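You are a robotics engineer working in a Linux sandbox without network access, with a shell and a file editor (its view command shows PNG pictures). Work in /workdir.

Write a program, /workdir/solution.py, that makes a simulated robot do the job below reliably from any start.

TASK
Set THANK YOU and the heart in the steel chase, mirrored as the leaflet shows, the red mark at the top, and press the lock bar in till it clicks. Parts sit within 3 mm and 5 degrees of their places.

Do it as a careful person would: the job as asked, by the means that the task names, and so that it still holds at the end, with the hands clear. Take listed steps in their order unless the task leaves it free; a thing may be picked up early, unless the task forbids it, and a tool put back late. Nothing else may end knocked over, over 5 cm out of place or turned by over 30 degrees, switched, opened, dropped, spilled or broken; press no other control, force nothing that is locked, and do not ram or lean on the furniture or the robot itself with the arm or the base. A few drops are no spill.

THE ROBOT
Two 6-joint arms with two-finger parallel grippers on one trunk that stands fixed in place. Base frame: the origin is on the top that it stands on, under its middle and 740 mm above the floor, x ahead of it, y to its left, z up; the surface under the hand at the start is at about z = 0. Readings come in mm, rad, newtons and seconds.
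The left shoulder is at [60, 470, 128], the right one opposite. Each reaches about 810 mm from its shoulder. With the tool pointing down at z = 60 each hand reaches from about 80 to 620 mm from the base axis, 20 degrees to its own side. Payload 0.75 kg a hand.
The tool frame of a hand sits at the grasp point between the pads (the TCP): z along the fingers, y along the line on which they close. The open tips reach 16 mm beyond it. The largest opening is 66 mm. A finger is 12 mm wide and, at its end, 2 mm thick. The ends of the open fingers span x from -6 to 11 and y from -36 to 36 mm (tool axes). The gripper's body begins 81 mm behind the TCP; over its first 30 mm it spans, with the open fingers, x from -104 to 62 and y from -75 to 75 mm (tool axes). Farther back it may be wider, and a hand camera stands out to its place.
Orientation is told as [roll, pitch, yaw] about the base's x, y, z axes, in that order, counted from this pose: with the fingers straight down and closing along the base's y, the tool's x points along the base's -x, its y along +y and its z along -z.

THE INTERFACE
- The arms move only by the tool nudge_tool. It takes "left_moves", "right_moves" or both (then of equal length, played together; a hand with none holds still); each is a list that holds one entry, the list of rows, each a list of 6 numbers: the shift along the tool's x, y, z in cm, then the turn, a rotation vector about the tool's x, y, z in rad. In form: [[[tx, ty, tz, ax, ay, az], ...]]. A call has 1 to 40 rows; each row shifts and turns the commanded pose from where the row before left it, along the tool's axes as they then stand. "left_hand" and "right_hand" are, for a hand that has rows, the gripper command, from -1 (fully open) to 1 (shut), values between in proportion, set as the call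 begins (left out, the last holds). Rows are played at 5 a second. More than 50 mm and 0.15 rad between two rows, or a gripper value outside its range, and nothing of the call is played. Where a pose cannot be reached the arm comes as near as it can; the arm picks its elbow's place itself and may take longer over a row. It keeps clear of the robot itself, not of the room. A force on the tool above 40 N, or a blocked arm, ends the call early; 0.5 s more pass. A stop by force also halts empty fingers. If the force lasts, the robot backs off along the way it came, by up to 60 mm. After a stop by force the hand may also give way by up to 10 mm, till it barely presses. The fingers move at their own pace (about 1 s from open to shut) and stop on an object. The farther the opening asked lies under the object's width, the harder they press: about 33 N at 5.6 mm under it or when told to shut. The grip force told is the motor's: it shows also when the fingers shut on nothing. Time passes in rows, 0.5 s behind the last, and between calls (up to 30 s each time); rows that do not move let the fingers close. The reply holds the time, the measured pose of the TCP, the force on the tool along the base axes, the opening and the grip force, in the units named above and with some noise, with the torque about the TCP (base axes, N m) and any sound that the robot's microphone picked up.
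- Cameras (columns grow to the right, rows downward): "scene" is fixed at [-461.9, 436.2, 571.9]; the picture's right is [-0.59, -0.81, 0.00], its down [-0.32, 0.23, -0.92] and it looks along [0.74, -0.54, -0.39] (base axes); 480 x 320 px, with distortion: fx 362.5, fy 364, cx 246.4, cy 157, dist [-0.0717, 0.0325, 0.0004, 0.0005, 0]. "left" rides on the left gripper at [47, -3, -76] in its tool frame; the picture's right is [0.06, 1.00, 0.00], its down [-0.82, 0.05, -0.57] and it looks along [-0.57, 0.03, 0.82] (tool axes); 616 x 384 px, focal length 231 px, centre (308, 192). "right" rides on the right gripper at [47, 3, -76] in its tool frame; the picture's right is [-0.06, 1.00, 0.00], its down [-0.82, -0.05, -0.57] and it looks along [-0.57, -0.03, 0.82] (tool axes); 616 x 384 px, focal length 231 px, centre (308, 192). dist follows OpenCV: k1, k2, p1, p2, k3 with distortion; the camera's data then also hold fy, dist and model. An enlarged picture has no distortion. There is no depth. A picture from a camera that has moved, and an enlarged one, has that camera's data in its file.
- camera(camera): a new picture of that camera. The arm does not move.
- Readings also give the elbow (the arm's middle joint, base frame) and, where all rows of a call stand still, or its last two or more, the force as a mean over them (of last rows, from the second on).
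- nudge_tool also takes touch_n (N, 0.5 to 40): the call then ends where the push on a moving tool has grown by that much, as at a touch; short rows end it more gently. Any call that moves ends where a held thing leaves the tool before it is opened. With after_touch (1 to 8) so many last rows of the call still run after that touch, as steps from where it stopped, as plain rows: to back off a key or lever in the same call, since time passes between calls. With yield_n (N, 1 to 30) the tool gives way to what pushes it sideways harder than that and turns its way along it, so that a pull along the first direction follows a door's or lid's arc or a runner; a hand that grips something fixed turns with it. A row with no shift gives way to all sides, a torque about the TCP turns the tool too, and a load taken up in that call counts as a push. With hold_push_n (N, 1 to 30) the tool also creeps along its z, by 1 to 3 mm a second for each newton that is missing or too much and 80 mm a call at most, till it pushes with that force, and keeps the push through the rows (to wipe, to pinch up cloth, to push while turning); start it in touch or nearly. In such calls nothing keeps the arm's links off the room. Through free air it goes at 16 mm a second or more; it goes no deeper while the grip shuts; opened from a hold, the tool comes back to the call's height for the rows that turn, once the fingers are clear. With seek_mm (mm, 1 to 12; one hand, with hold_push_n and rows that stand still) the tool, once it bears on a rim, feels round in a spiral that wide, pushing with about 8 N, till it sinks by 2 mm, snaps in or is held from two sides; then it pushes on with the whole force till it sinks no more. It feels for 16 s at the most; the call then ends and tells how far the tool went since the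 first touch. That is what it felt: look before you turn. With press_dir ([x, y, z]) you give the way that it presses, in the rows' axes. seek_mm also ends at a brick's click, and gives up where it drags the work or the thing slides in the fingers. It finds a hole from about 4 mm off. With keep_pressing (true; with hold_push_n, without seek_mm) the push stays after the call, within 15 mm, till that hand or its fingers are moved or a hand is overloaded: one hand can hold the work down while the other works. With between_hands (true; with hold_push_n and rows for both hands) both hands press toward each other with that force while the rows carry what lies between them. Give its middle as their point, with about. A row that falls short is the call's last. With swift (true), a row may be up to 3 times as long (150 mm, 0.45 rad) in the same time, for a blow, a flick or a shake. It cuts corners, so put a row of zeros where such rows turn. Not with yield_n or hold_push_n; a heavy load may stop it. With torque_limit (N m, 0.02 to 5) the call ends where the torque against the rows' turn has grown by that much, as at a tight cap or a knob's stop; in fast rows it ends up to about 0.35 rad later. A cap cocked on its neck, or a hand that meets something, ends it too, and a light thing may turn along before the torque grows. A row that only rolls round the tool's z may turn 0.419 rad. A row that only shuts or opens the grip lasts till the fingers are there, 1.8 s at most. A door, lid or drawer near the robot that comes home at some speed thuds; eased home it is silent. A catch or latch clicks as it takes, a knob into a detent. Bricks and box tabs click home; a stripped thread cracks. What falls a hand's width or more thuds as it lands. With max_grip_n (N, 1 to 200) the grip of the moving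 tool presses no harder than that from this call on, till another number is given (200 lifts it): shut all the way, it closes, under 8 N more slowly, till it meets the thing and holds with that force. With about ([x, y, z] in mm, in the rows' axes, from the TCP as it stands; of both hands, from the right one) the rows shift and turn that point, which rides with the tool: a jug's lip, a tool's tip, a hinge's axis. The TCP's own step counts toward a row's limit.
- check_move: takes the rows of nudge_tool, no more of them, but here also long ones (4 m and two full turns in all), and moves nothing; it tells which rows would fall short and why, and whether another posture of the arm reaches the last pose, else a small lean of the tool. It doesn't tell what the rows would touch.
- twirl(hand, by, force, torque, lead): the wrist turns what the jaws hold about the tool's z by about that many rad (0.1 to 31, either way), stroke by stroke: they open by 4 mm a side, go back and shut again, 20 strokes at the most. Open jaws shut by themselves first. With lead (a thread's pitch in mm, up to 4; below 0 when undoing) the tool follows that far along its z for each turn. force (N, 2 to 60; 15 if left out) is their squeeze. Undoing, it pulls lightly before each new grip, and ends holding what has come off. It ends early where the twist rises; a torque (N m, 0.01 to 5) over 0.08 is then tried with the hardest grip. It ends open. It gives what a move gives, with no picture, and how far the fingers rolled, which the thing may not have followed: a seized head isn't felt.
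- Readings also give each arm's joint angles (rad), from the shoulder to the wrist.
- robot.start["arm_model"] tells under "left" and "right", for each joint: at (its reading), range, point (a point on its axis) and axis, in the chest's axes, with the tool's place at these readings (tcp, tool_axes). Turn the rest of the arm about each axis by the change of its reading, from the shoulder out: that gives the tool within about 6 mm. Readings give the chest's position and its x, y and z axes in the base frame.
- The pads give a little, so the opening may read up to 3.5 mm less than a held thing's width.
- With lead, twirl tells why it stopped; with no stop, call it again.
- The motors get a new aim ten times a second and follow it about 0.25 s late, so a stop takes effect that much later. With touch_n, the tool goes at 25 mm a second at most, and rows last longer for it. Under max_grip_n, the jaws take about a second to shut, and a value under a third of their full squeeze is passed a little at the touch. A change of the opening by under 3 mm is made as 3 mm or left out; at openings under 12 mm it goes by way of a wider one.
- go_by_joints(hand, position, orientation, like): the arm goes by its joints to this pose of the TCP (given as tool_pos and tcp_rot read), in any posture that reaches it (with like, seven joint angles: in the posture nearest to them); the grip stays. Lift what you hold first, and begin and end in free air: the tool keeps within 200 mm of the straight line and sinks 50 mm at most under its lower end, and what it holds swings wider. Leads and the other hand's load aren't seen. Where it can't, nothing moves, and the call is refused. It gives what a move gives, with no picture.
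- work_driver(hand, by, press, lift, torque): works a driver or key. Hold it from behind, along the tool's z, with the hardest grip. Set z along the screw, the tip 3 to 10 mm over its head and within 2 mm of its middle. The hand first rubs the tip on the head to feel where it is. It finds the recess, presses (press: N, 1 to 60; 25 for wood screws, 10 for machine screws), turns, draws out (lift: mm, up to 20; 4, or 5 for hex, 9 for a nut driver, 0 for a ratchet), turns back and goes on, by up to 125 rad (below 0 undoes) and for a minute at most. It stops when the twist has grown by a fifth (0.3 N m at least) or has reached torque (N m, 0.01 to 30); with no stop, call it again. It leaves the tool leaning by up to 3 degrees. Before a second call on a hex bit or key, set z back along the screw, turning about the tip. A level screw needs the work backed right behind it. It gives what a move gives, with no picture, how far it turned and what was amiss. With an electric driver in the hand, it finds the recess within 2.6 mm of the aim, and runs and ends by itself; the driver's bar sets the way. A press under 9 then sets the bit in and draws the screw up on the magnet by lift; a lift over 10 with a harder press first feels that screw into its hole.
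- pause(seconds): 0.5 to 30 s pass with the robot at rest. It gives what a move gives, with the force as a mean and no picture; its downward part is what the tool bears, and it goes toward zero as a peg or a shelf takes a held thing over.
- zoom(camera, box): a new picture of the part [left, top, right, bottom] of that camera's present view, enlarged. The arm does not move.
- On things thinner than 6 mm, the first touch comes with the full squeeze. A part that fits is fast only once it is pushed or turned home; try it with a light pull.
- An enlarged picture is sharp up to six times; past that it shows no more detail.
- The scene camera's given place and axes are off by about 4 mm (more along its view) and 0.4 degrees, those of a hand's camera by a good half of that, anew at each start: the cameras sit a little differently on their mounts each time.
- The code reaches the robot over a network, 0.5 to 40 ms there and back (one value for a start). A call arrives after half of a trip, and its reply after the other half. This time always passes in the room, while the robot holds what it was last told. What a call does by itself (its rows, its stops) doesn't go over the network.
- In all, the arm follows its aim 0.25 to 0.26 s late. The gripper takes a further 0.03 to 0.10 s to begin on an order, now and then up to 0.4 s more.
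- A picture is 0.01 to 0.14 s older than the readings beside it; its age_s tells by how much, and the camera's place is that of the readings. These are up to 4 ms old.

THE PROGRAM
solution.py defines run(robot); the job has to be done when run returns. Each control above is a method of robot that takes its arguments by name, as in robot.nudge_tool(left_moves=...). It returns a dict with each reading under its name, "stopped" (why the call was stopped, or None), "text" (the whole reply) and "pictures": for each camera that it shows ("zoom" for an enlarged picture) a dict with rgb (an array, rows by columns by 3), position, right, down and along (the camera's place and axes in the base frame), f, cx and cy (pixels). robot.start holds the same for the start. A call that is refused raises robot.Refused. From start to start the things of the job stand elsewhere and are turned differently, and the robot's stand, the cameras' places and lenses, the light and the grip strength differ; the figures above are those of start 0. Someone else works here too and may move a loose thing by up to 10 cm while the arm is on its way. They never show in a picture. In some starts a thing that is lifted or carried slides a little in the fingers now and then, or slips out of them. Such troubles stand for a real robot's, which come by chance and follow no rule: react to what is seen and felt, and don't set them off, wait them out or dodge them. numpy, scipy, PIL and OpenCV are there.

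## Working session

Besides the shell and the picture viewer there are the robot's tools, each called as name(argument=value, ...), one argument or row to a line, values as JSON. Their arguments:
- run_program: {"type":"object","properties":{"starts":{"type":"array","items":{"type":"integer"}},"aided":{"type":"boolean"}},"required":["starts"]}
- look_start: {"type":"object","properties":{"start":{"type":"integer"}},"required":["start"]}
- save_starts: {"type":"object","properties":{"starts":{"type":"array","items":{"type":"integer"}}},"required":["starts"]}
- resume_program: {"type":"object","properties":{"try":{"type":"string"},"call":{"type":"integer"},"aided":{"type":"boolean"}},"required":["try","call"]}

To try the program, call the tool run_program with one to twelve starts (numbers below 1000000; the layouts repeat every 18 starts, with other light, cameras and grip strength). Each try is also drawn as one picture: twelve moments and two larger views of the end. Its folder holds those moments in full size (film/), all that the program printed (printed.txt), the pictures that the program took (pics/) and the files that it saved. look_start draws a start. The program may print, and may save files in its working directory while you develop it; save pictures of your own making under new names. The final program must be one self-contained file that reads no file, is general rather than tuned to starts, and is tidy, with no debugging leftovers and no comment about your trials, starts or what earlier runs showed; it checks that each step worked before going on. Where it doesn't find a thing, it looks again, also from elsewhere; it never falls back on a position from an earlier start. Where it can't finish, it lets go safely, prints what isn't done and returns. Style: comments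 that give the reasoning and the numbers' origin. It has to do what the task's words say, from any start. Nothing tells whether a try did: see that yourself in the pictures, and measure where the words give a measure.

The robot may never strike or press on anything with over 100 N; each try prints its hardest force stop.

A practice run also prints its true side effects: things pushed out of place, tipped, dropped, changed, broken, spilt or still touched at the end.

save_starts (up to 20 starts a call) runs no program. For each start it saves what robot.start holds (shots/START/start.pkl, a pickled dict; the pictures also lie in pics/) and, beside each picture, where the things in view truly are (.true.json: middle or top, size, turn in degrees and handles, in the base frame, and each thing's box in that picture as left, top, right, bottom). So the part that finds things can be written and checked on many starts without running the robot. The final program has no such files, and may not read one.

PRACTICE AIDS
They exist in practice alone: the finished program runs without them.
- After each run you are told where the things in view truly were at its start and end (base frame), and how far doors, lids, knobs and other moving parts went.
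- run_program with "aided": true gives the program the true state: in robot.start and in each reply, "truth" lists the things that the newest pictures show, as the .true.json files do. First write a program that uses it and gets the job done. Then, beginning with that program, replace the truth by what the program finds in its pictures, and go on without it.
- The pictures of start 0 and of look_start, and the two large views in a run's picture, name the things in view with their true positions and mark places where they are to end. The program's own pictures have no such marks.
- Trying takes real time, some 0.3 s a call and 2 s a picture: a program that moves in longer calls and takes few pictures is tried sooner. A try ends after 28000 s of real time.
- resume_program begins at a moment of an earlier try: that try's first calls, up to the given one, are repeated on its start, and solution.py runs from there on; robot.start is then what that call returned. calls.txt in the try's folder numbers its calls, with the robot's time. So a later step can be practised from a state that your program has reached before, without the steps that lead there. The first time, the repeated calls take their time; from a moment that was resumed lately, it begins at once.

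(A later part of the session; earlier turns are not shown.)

View /tmp/ends041.png

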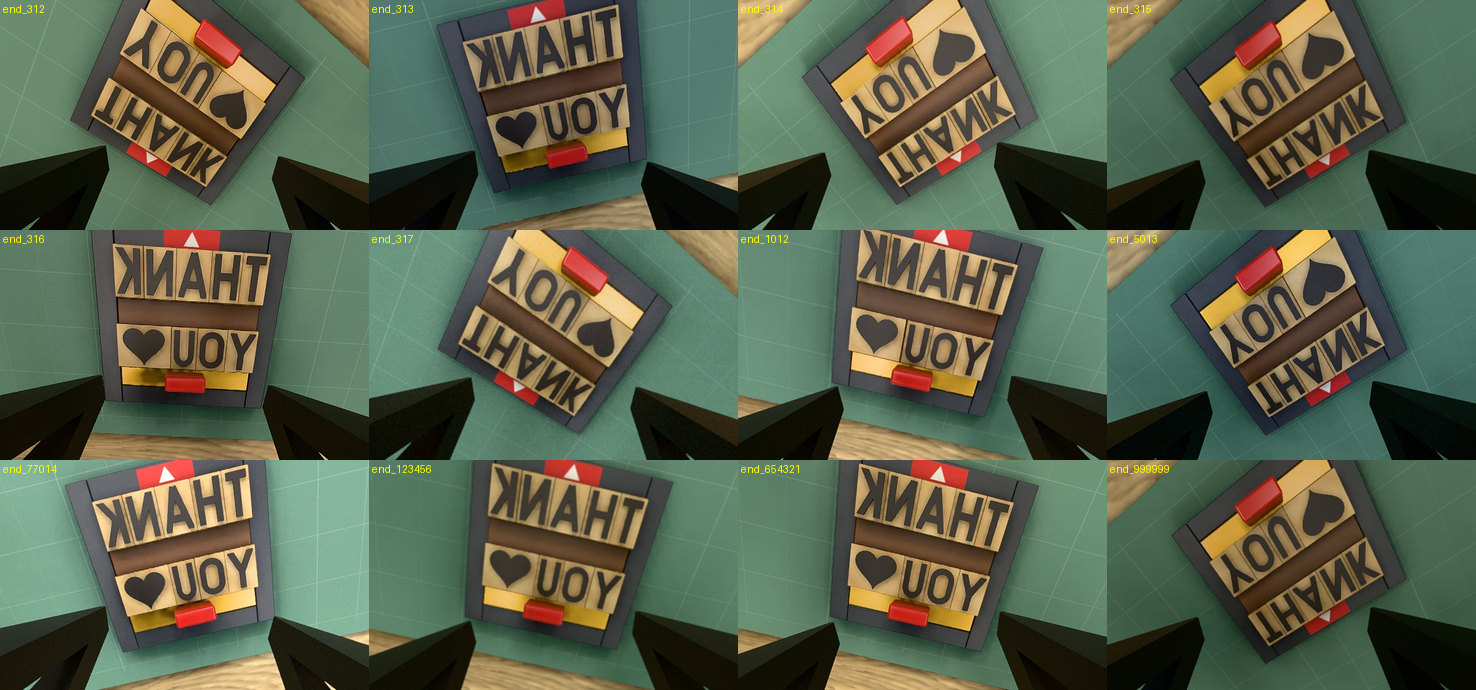

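View /tmp/grp_0.png

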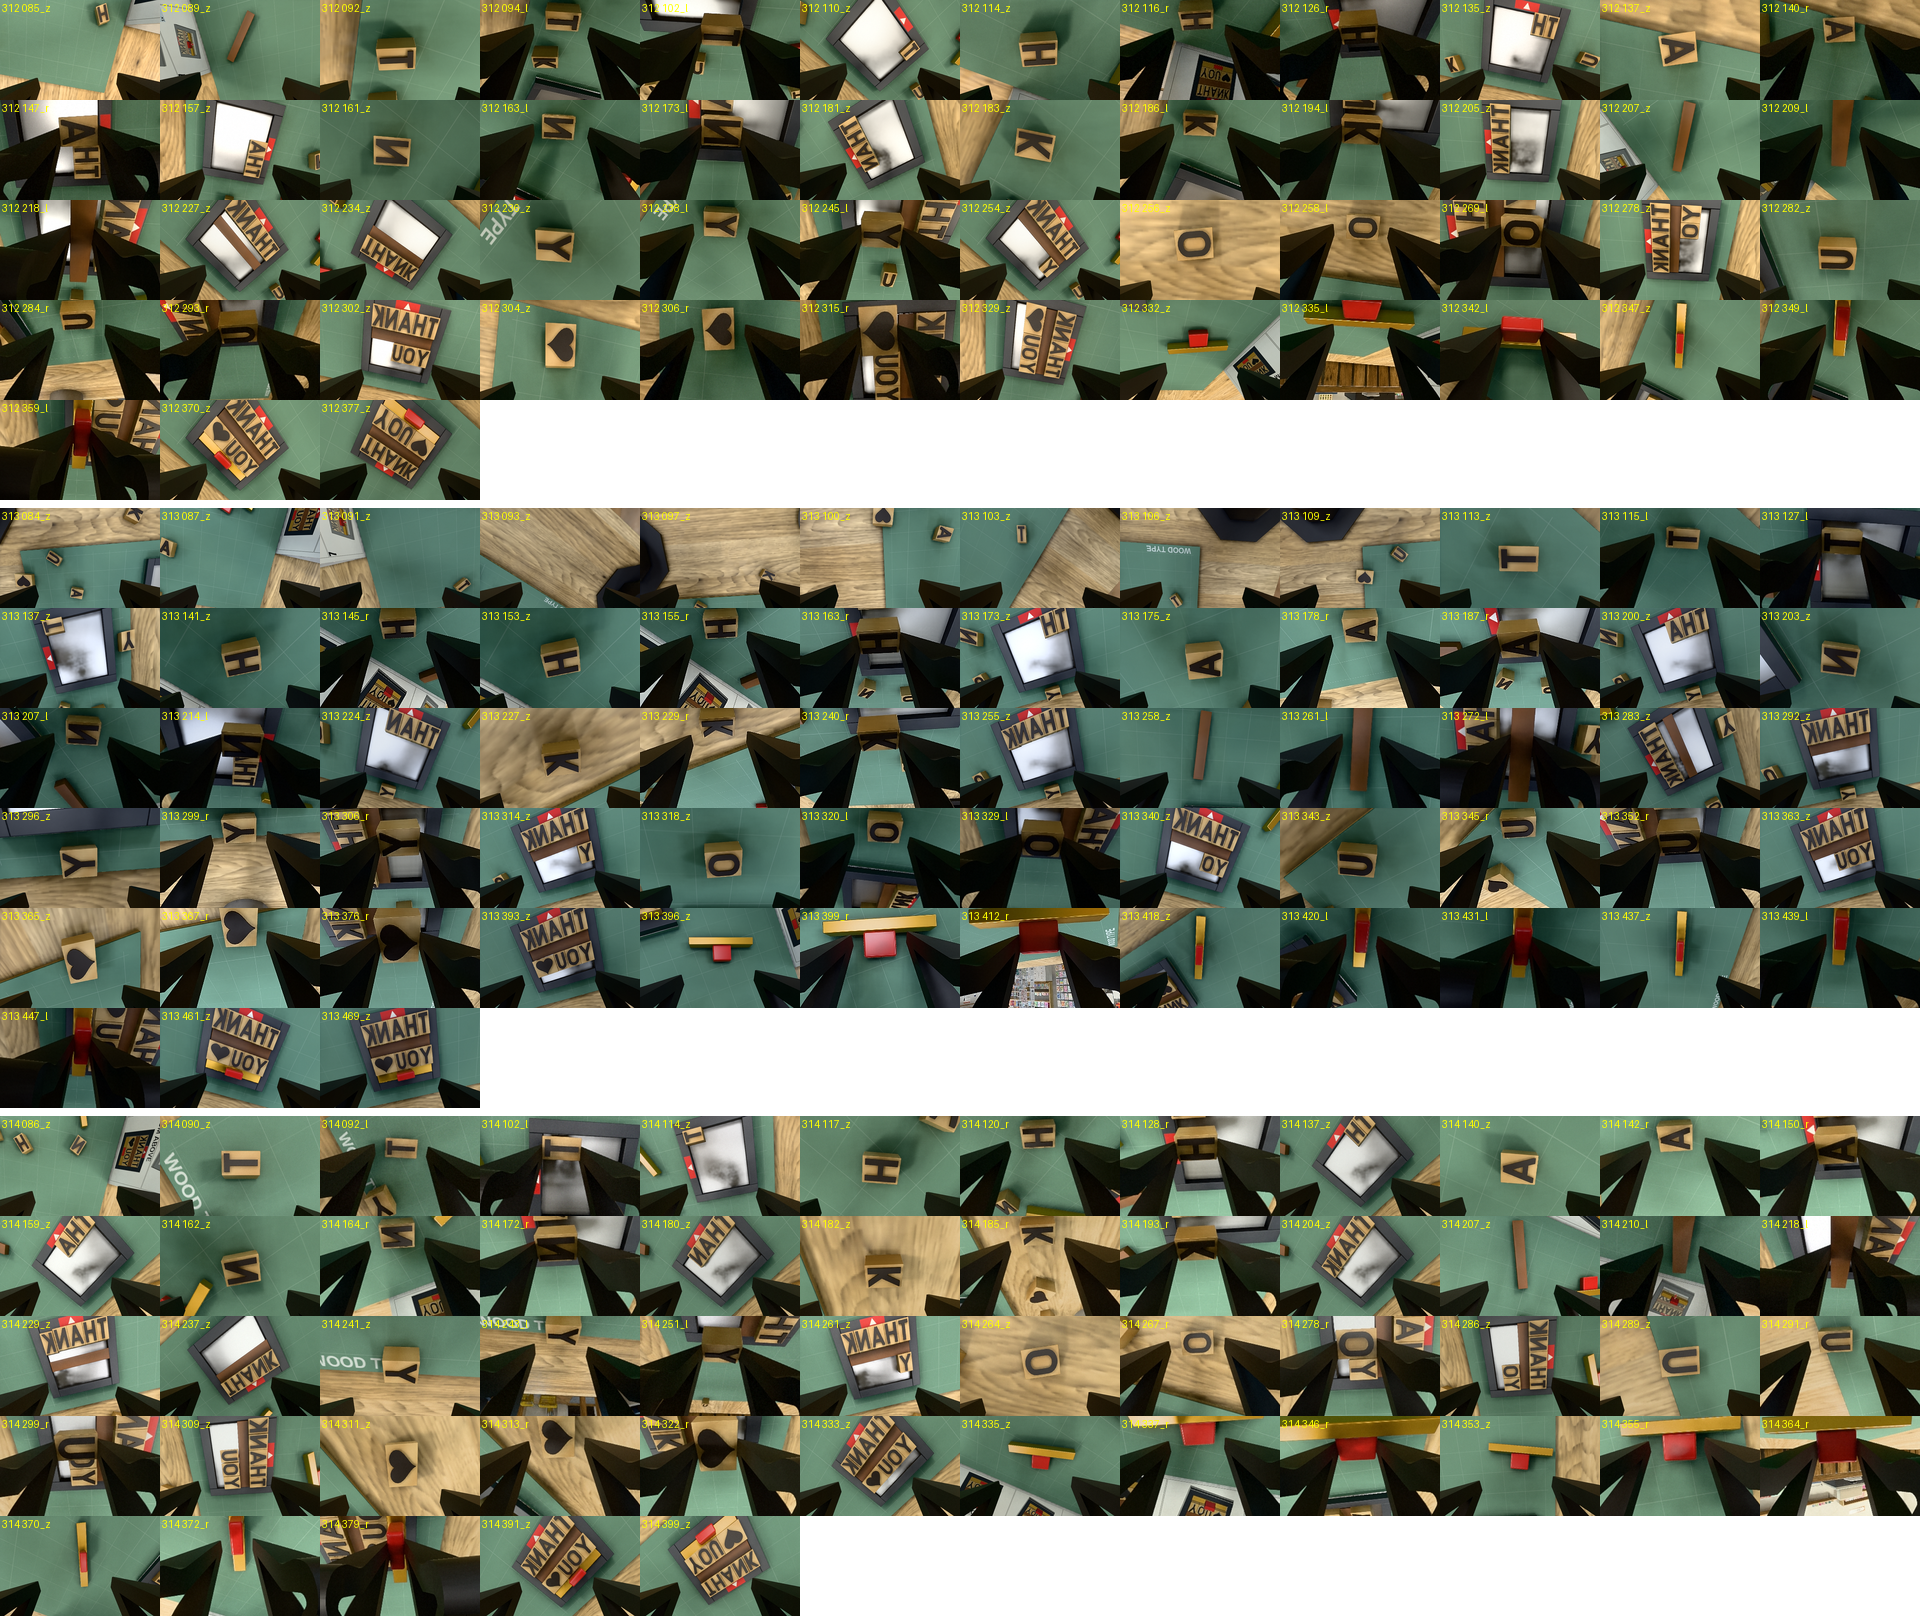

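View /tmp/grp_1.png

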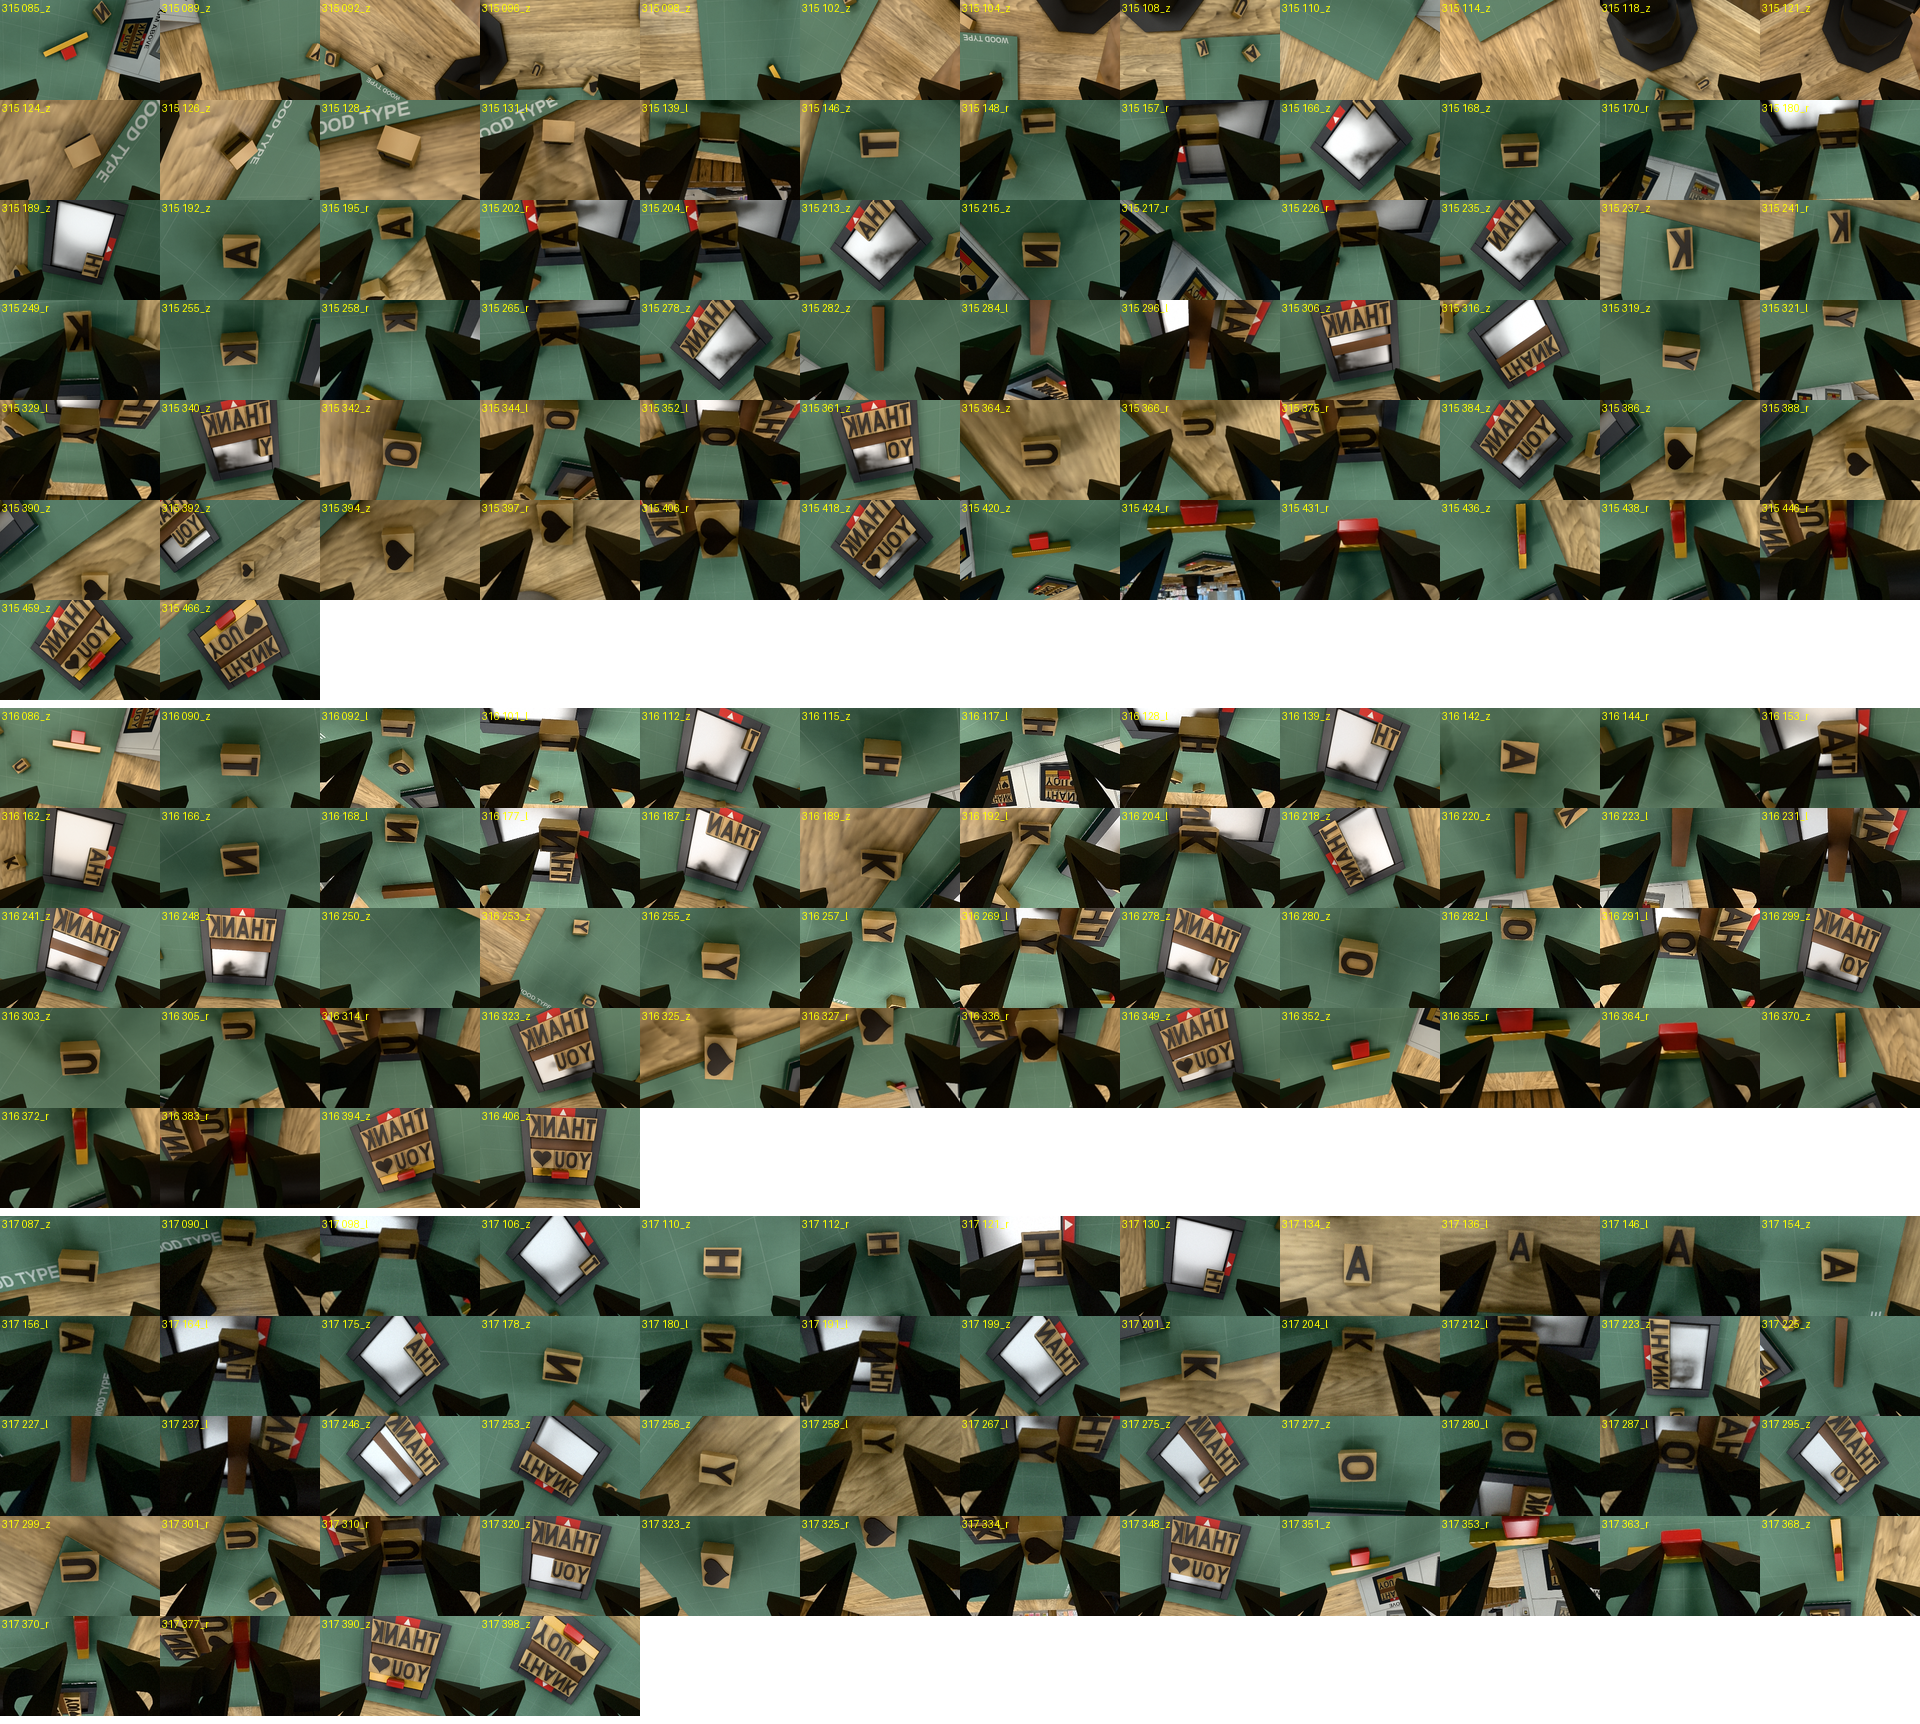

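View /tmp/grp_2.png

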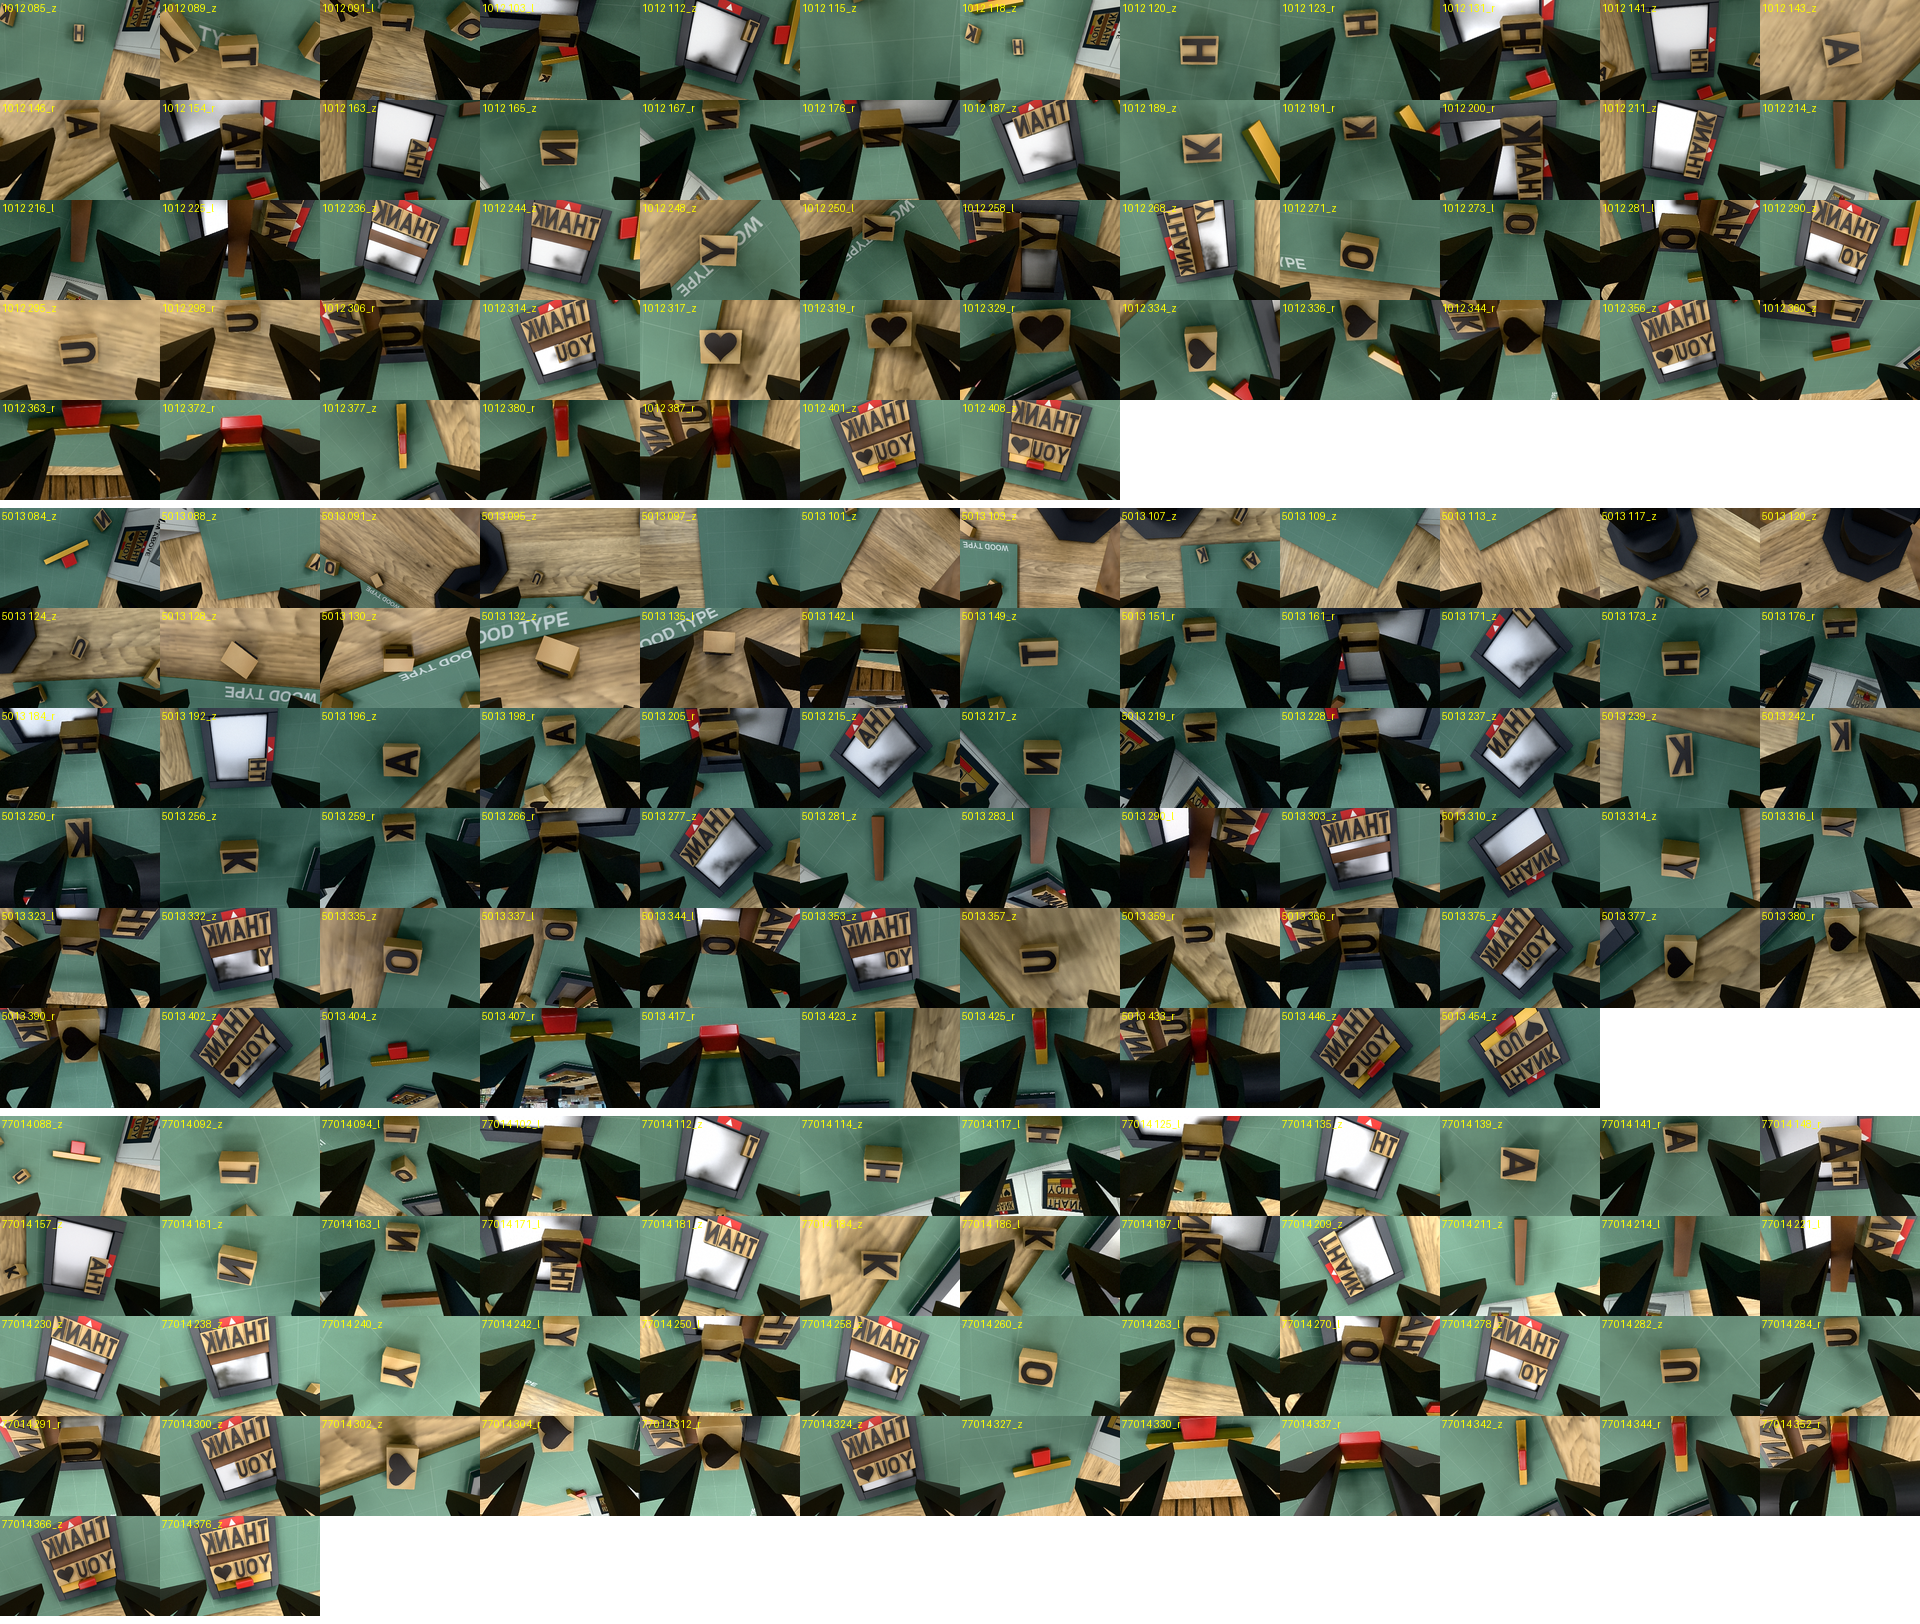

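View /tmp/grp_3.png

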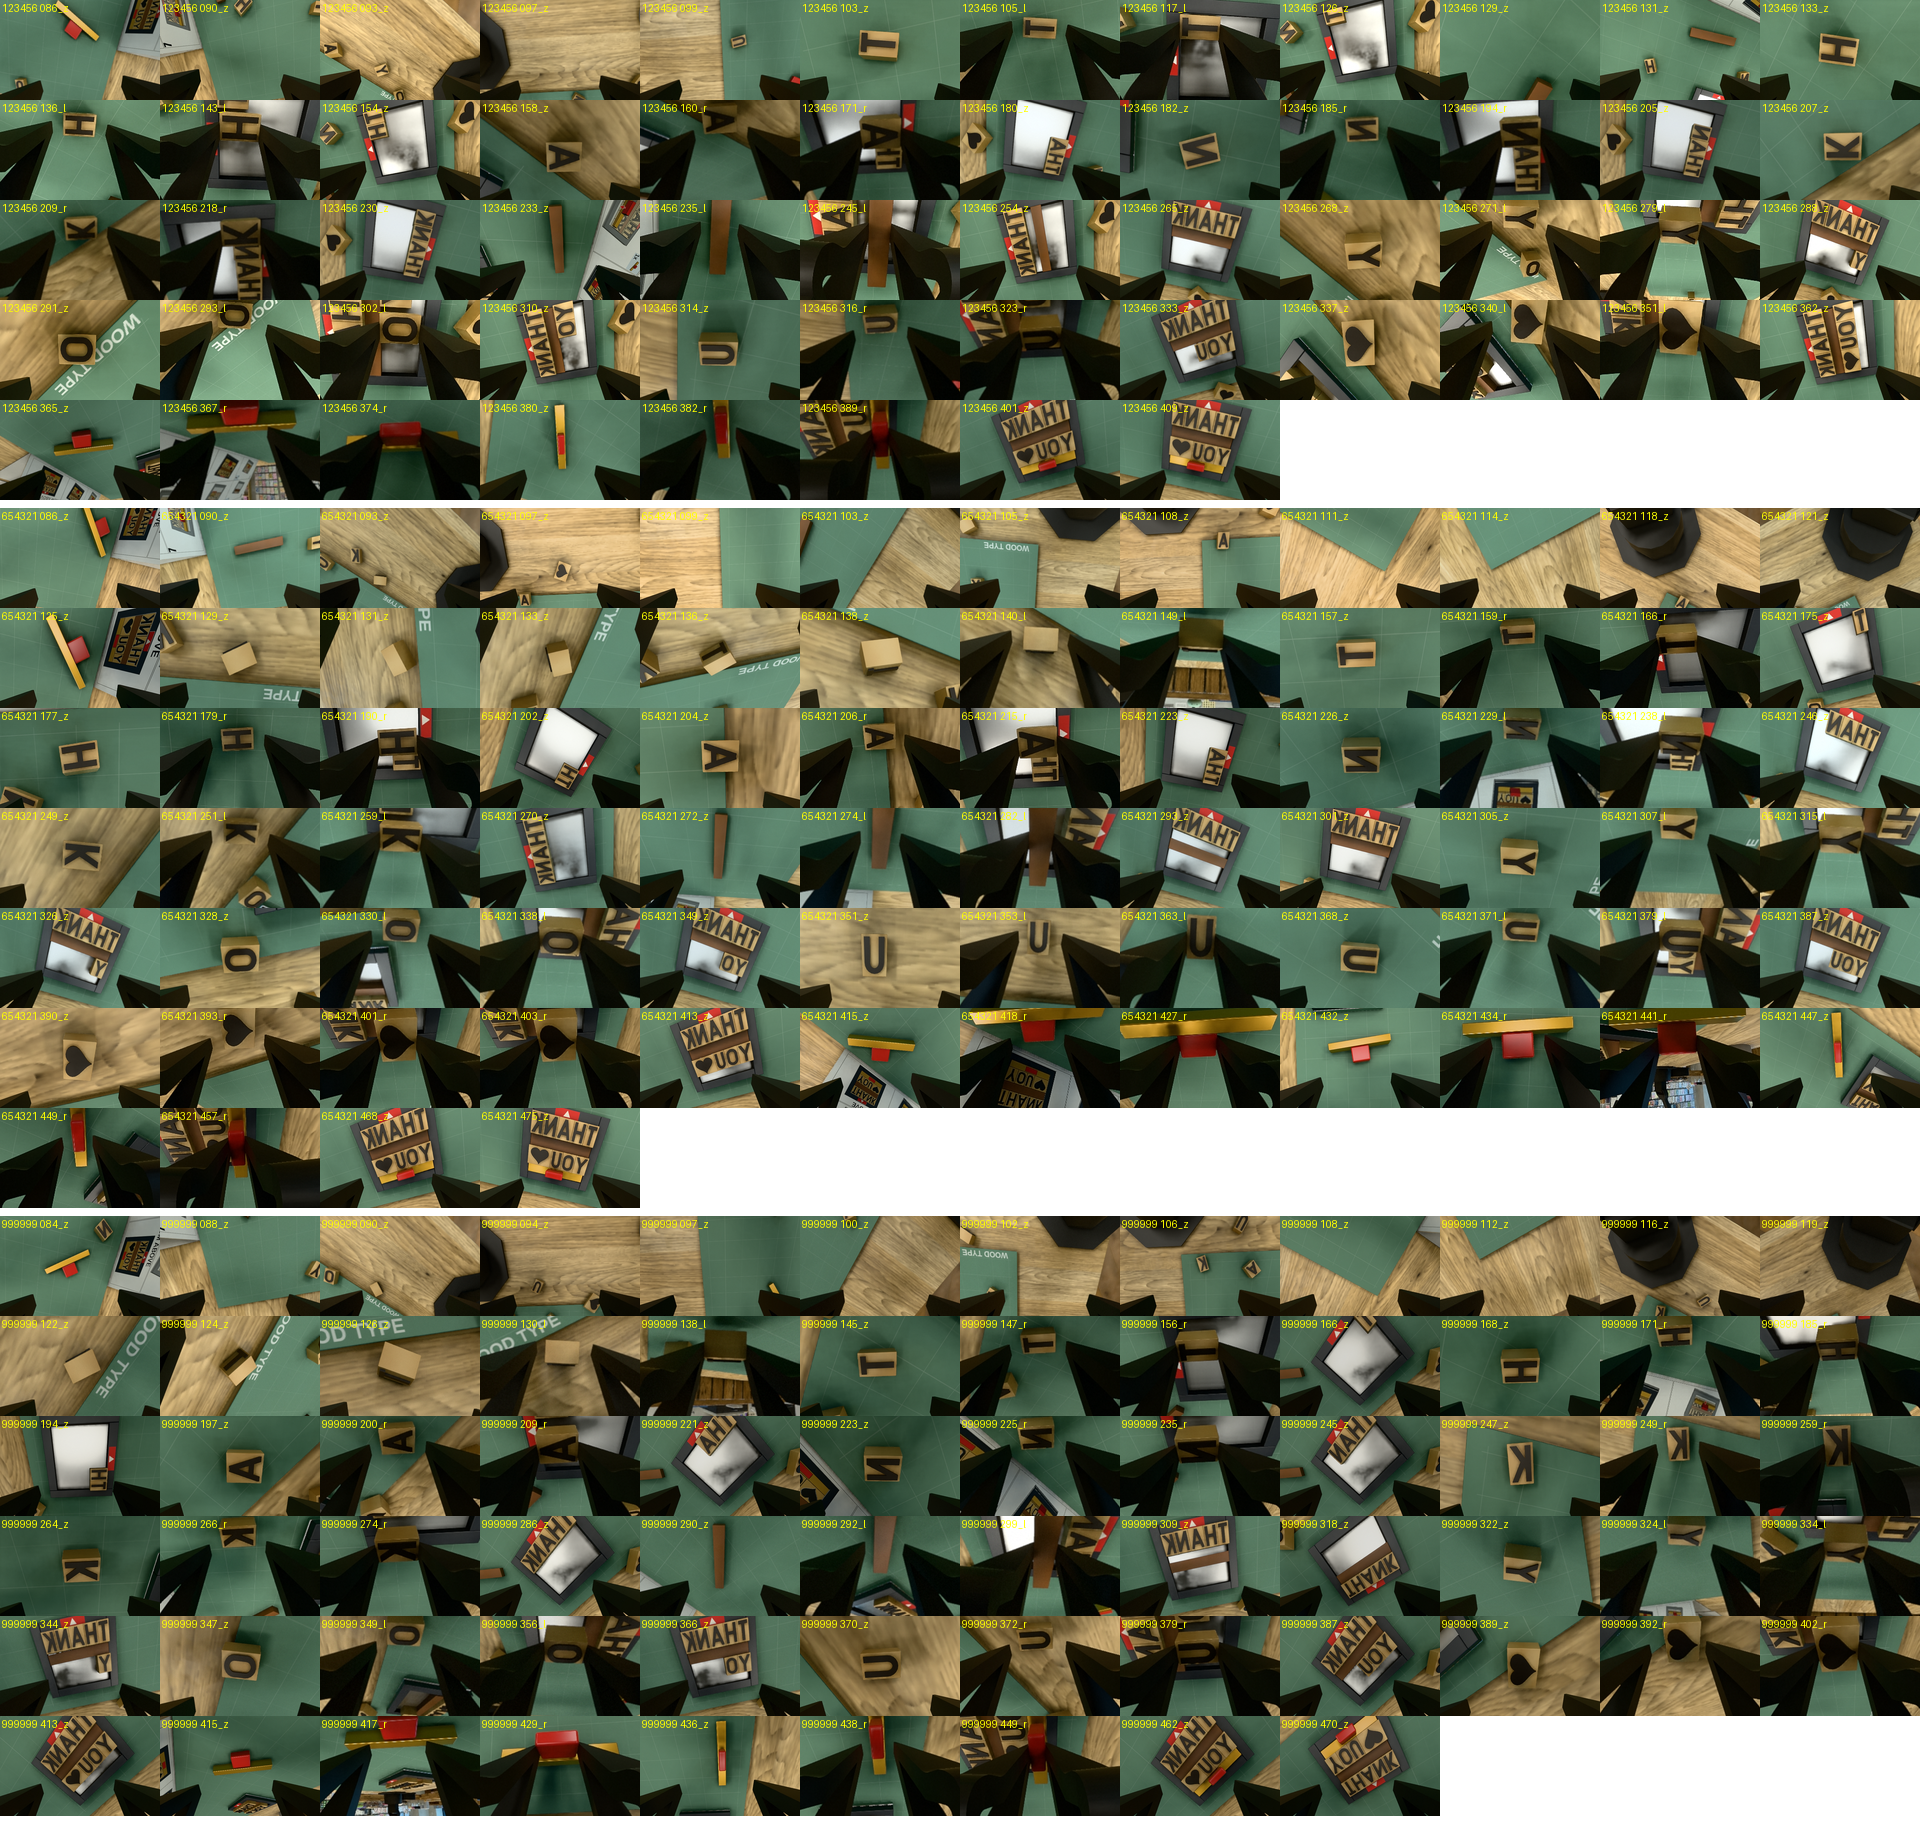

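```bash
cd /workdir && cmp solution.py runs/041_start999999/solution.py && echo same; grep -nE "open\(|pickle|truth|\.save\(|imwrite|imread|sleep|print\(" solution.py; sed -n 1,24p solution.py
```

```text
same
1902:        print(f"Stopped ({type(reason).__name__}): {reason}")
1905:    print(f"Not done: {undone}." if undone else "The type is set and the lock bar has clicked.")
"""Set THANK YOU and the heart in the steel chase, and press the lock bar in till it clicks.

The arms read and follow their commands some millimetres off, while the parts have about one
millimetre of play. So the hand cameras first calibrate the arms on the chase, and measure each
part again just before it is taken and just before it is set. The last millimetres are found by
touch, by pushing each part against its neighbours. After every part the chase is looked at, and
whatever has moved, slipped or fallen over is sought, stood up and set anew.
"""

import re
from collections import namedtuple

import cv2
import numpy as np
from scipy.spatial.transform import Rotation

# ----------------------------------------------------------------------------
# Frames. A pose is a 4 x 4 matrix (mm); most helpers also take stacks of them.
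# ----------------------------------------------------------------------------

X, Y, Z = np.eye(3)
DEG = np.pi / 180
```

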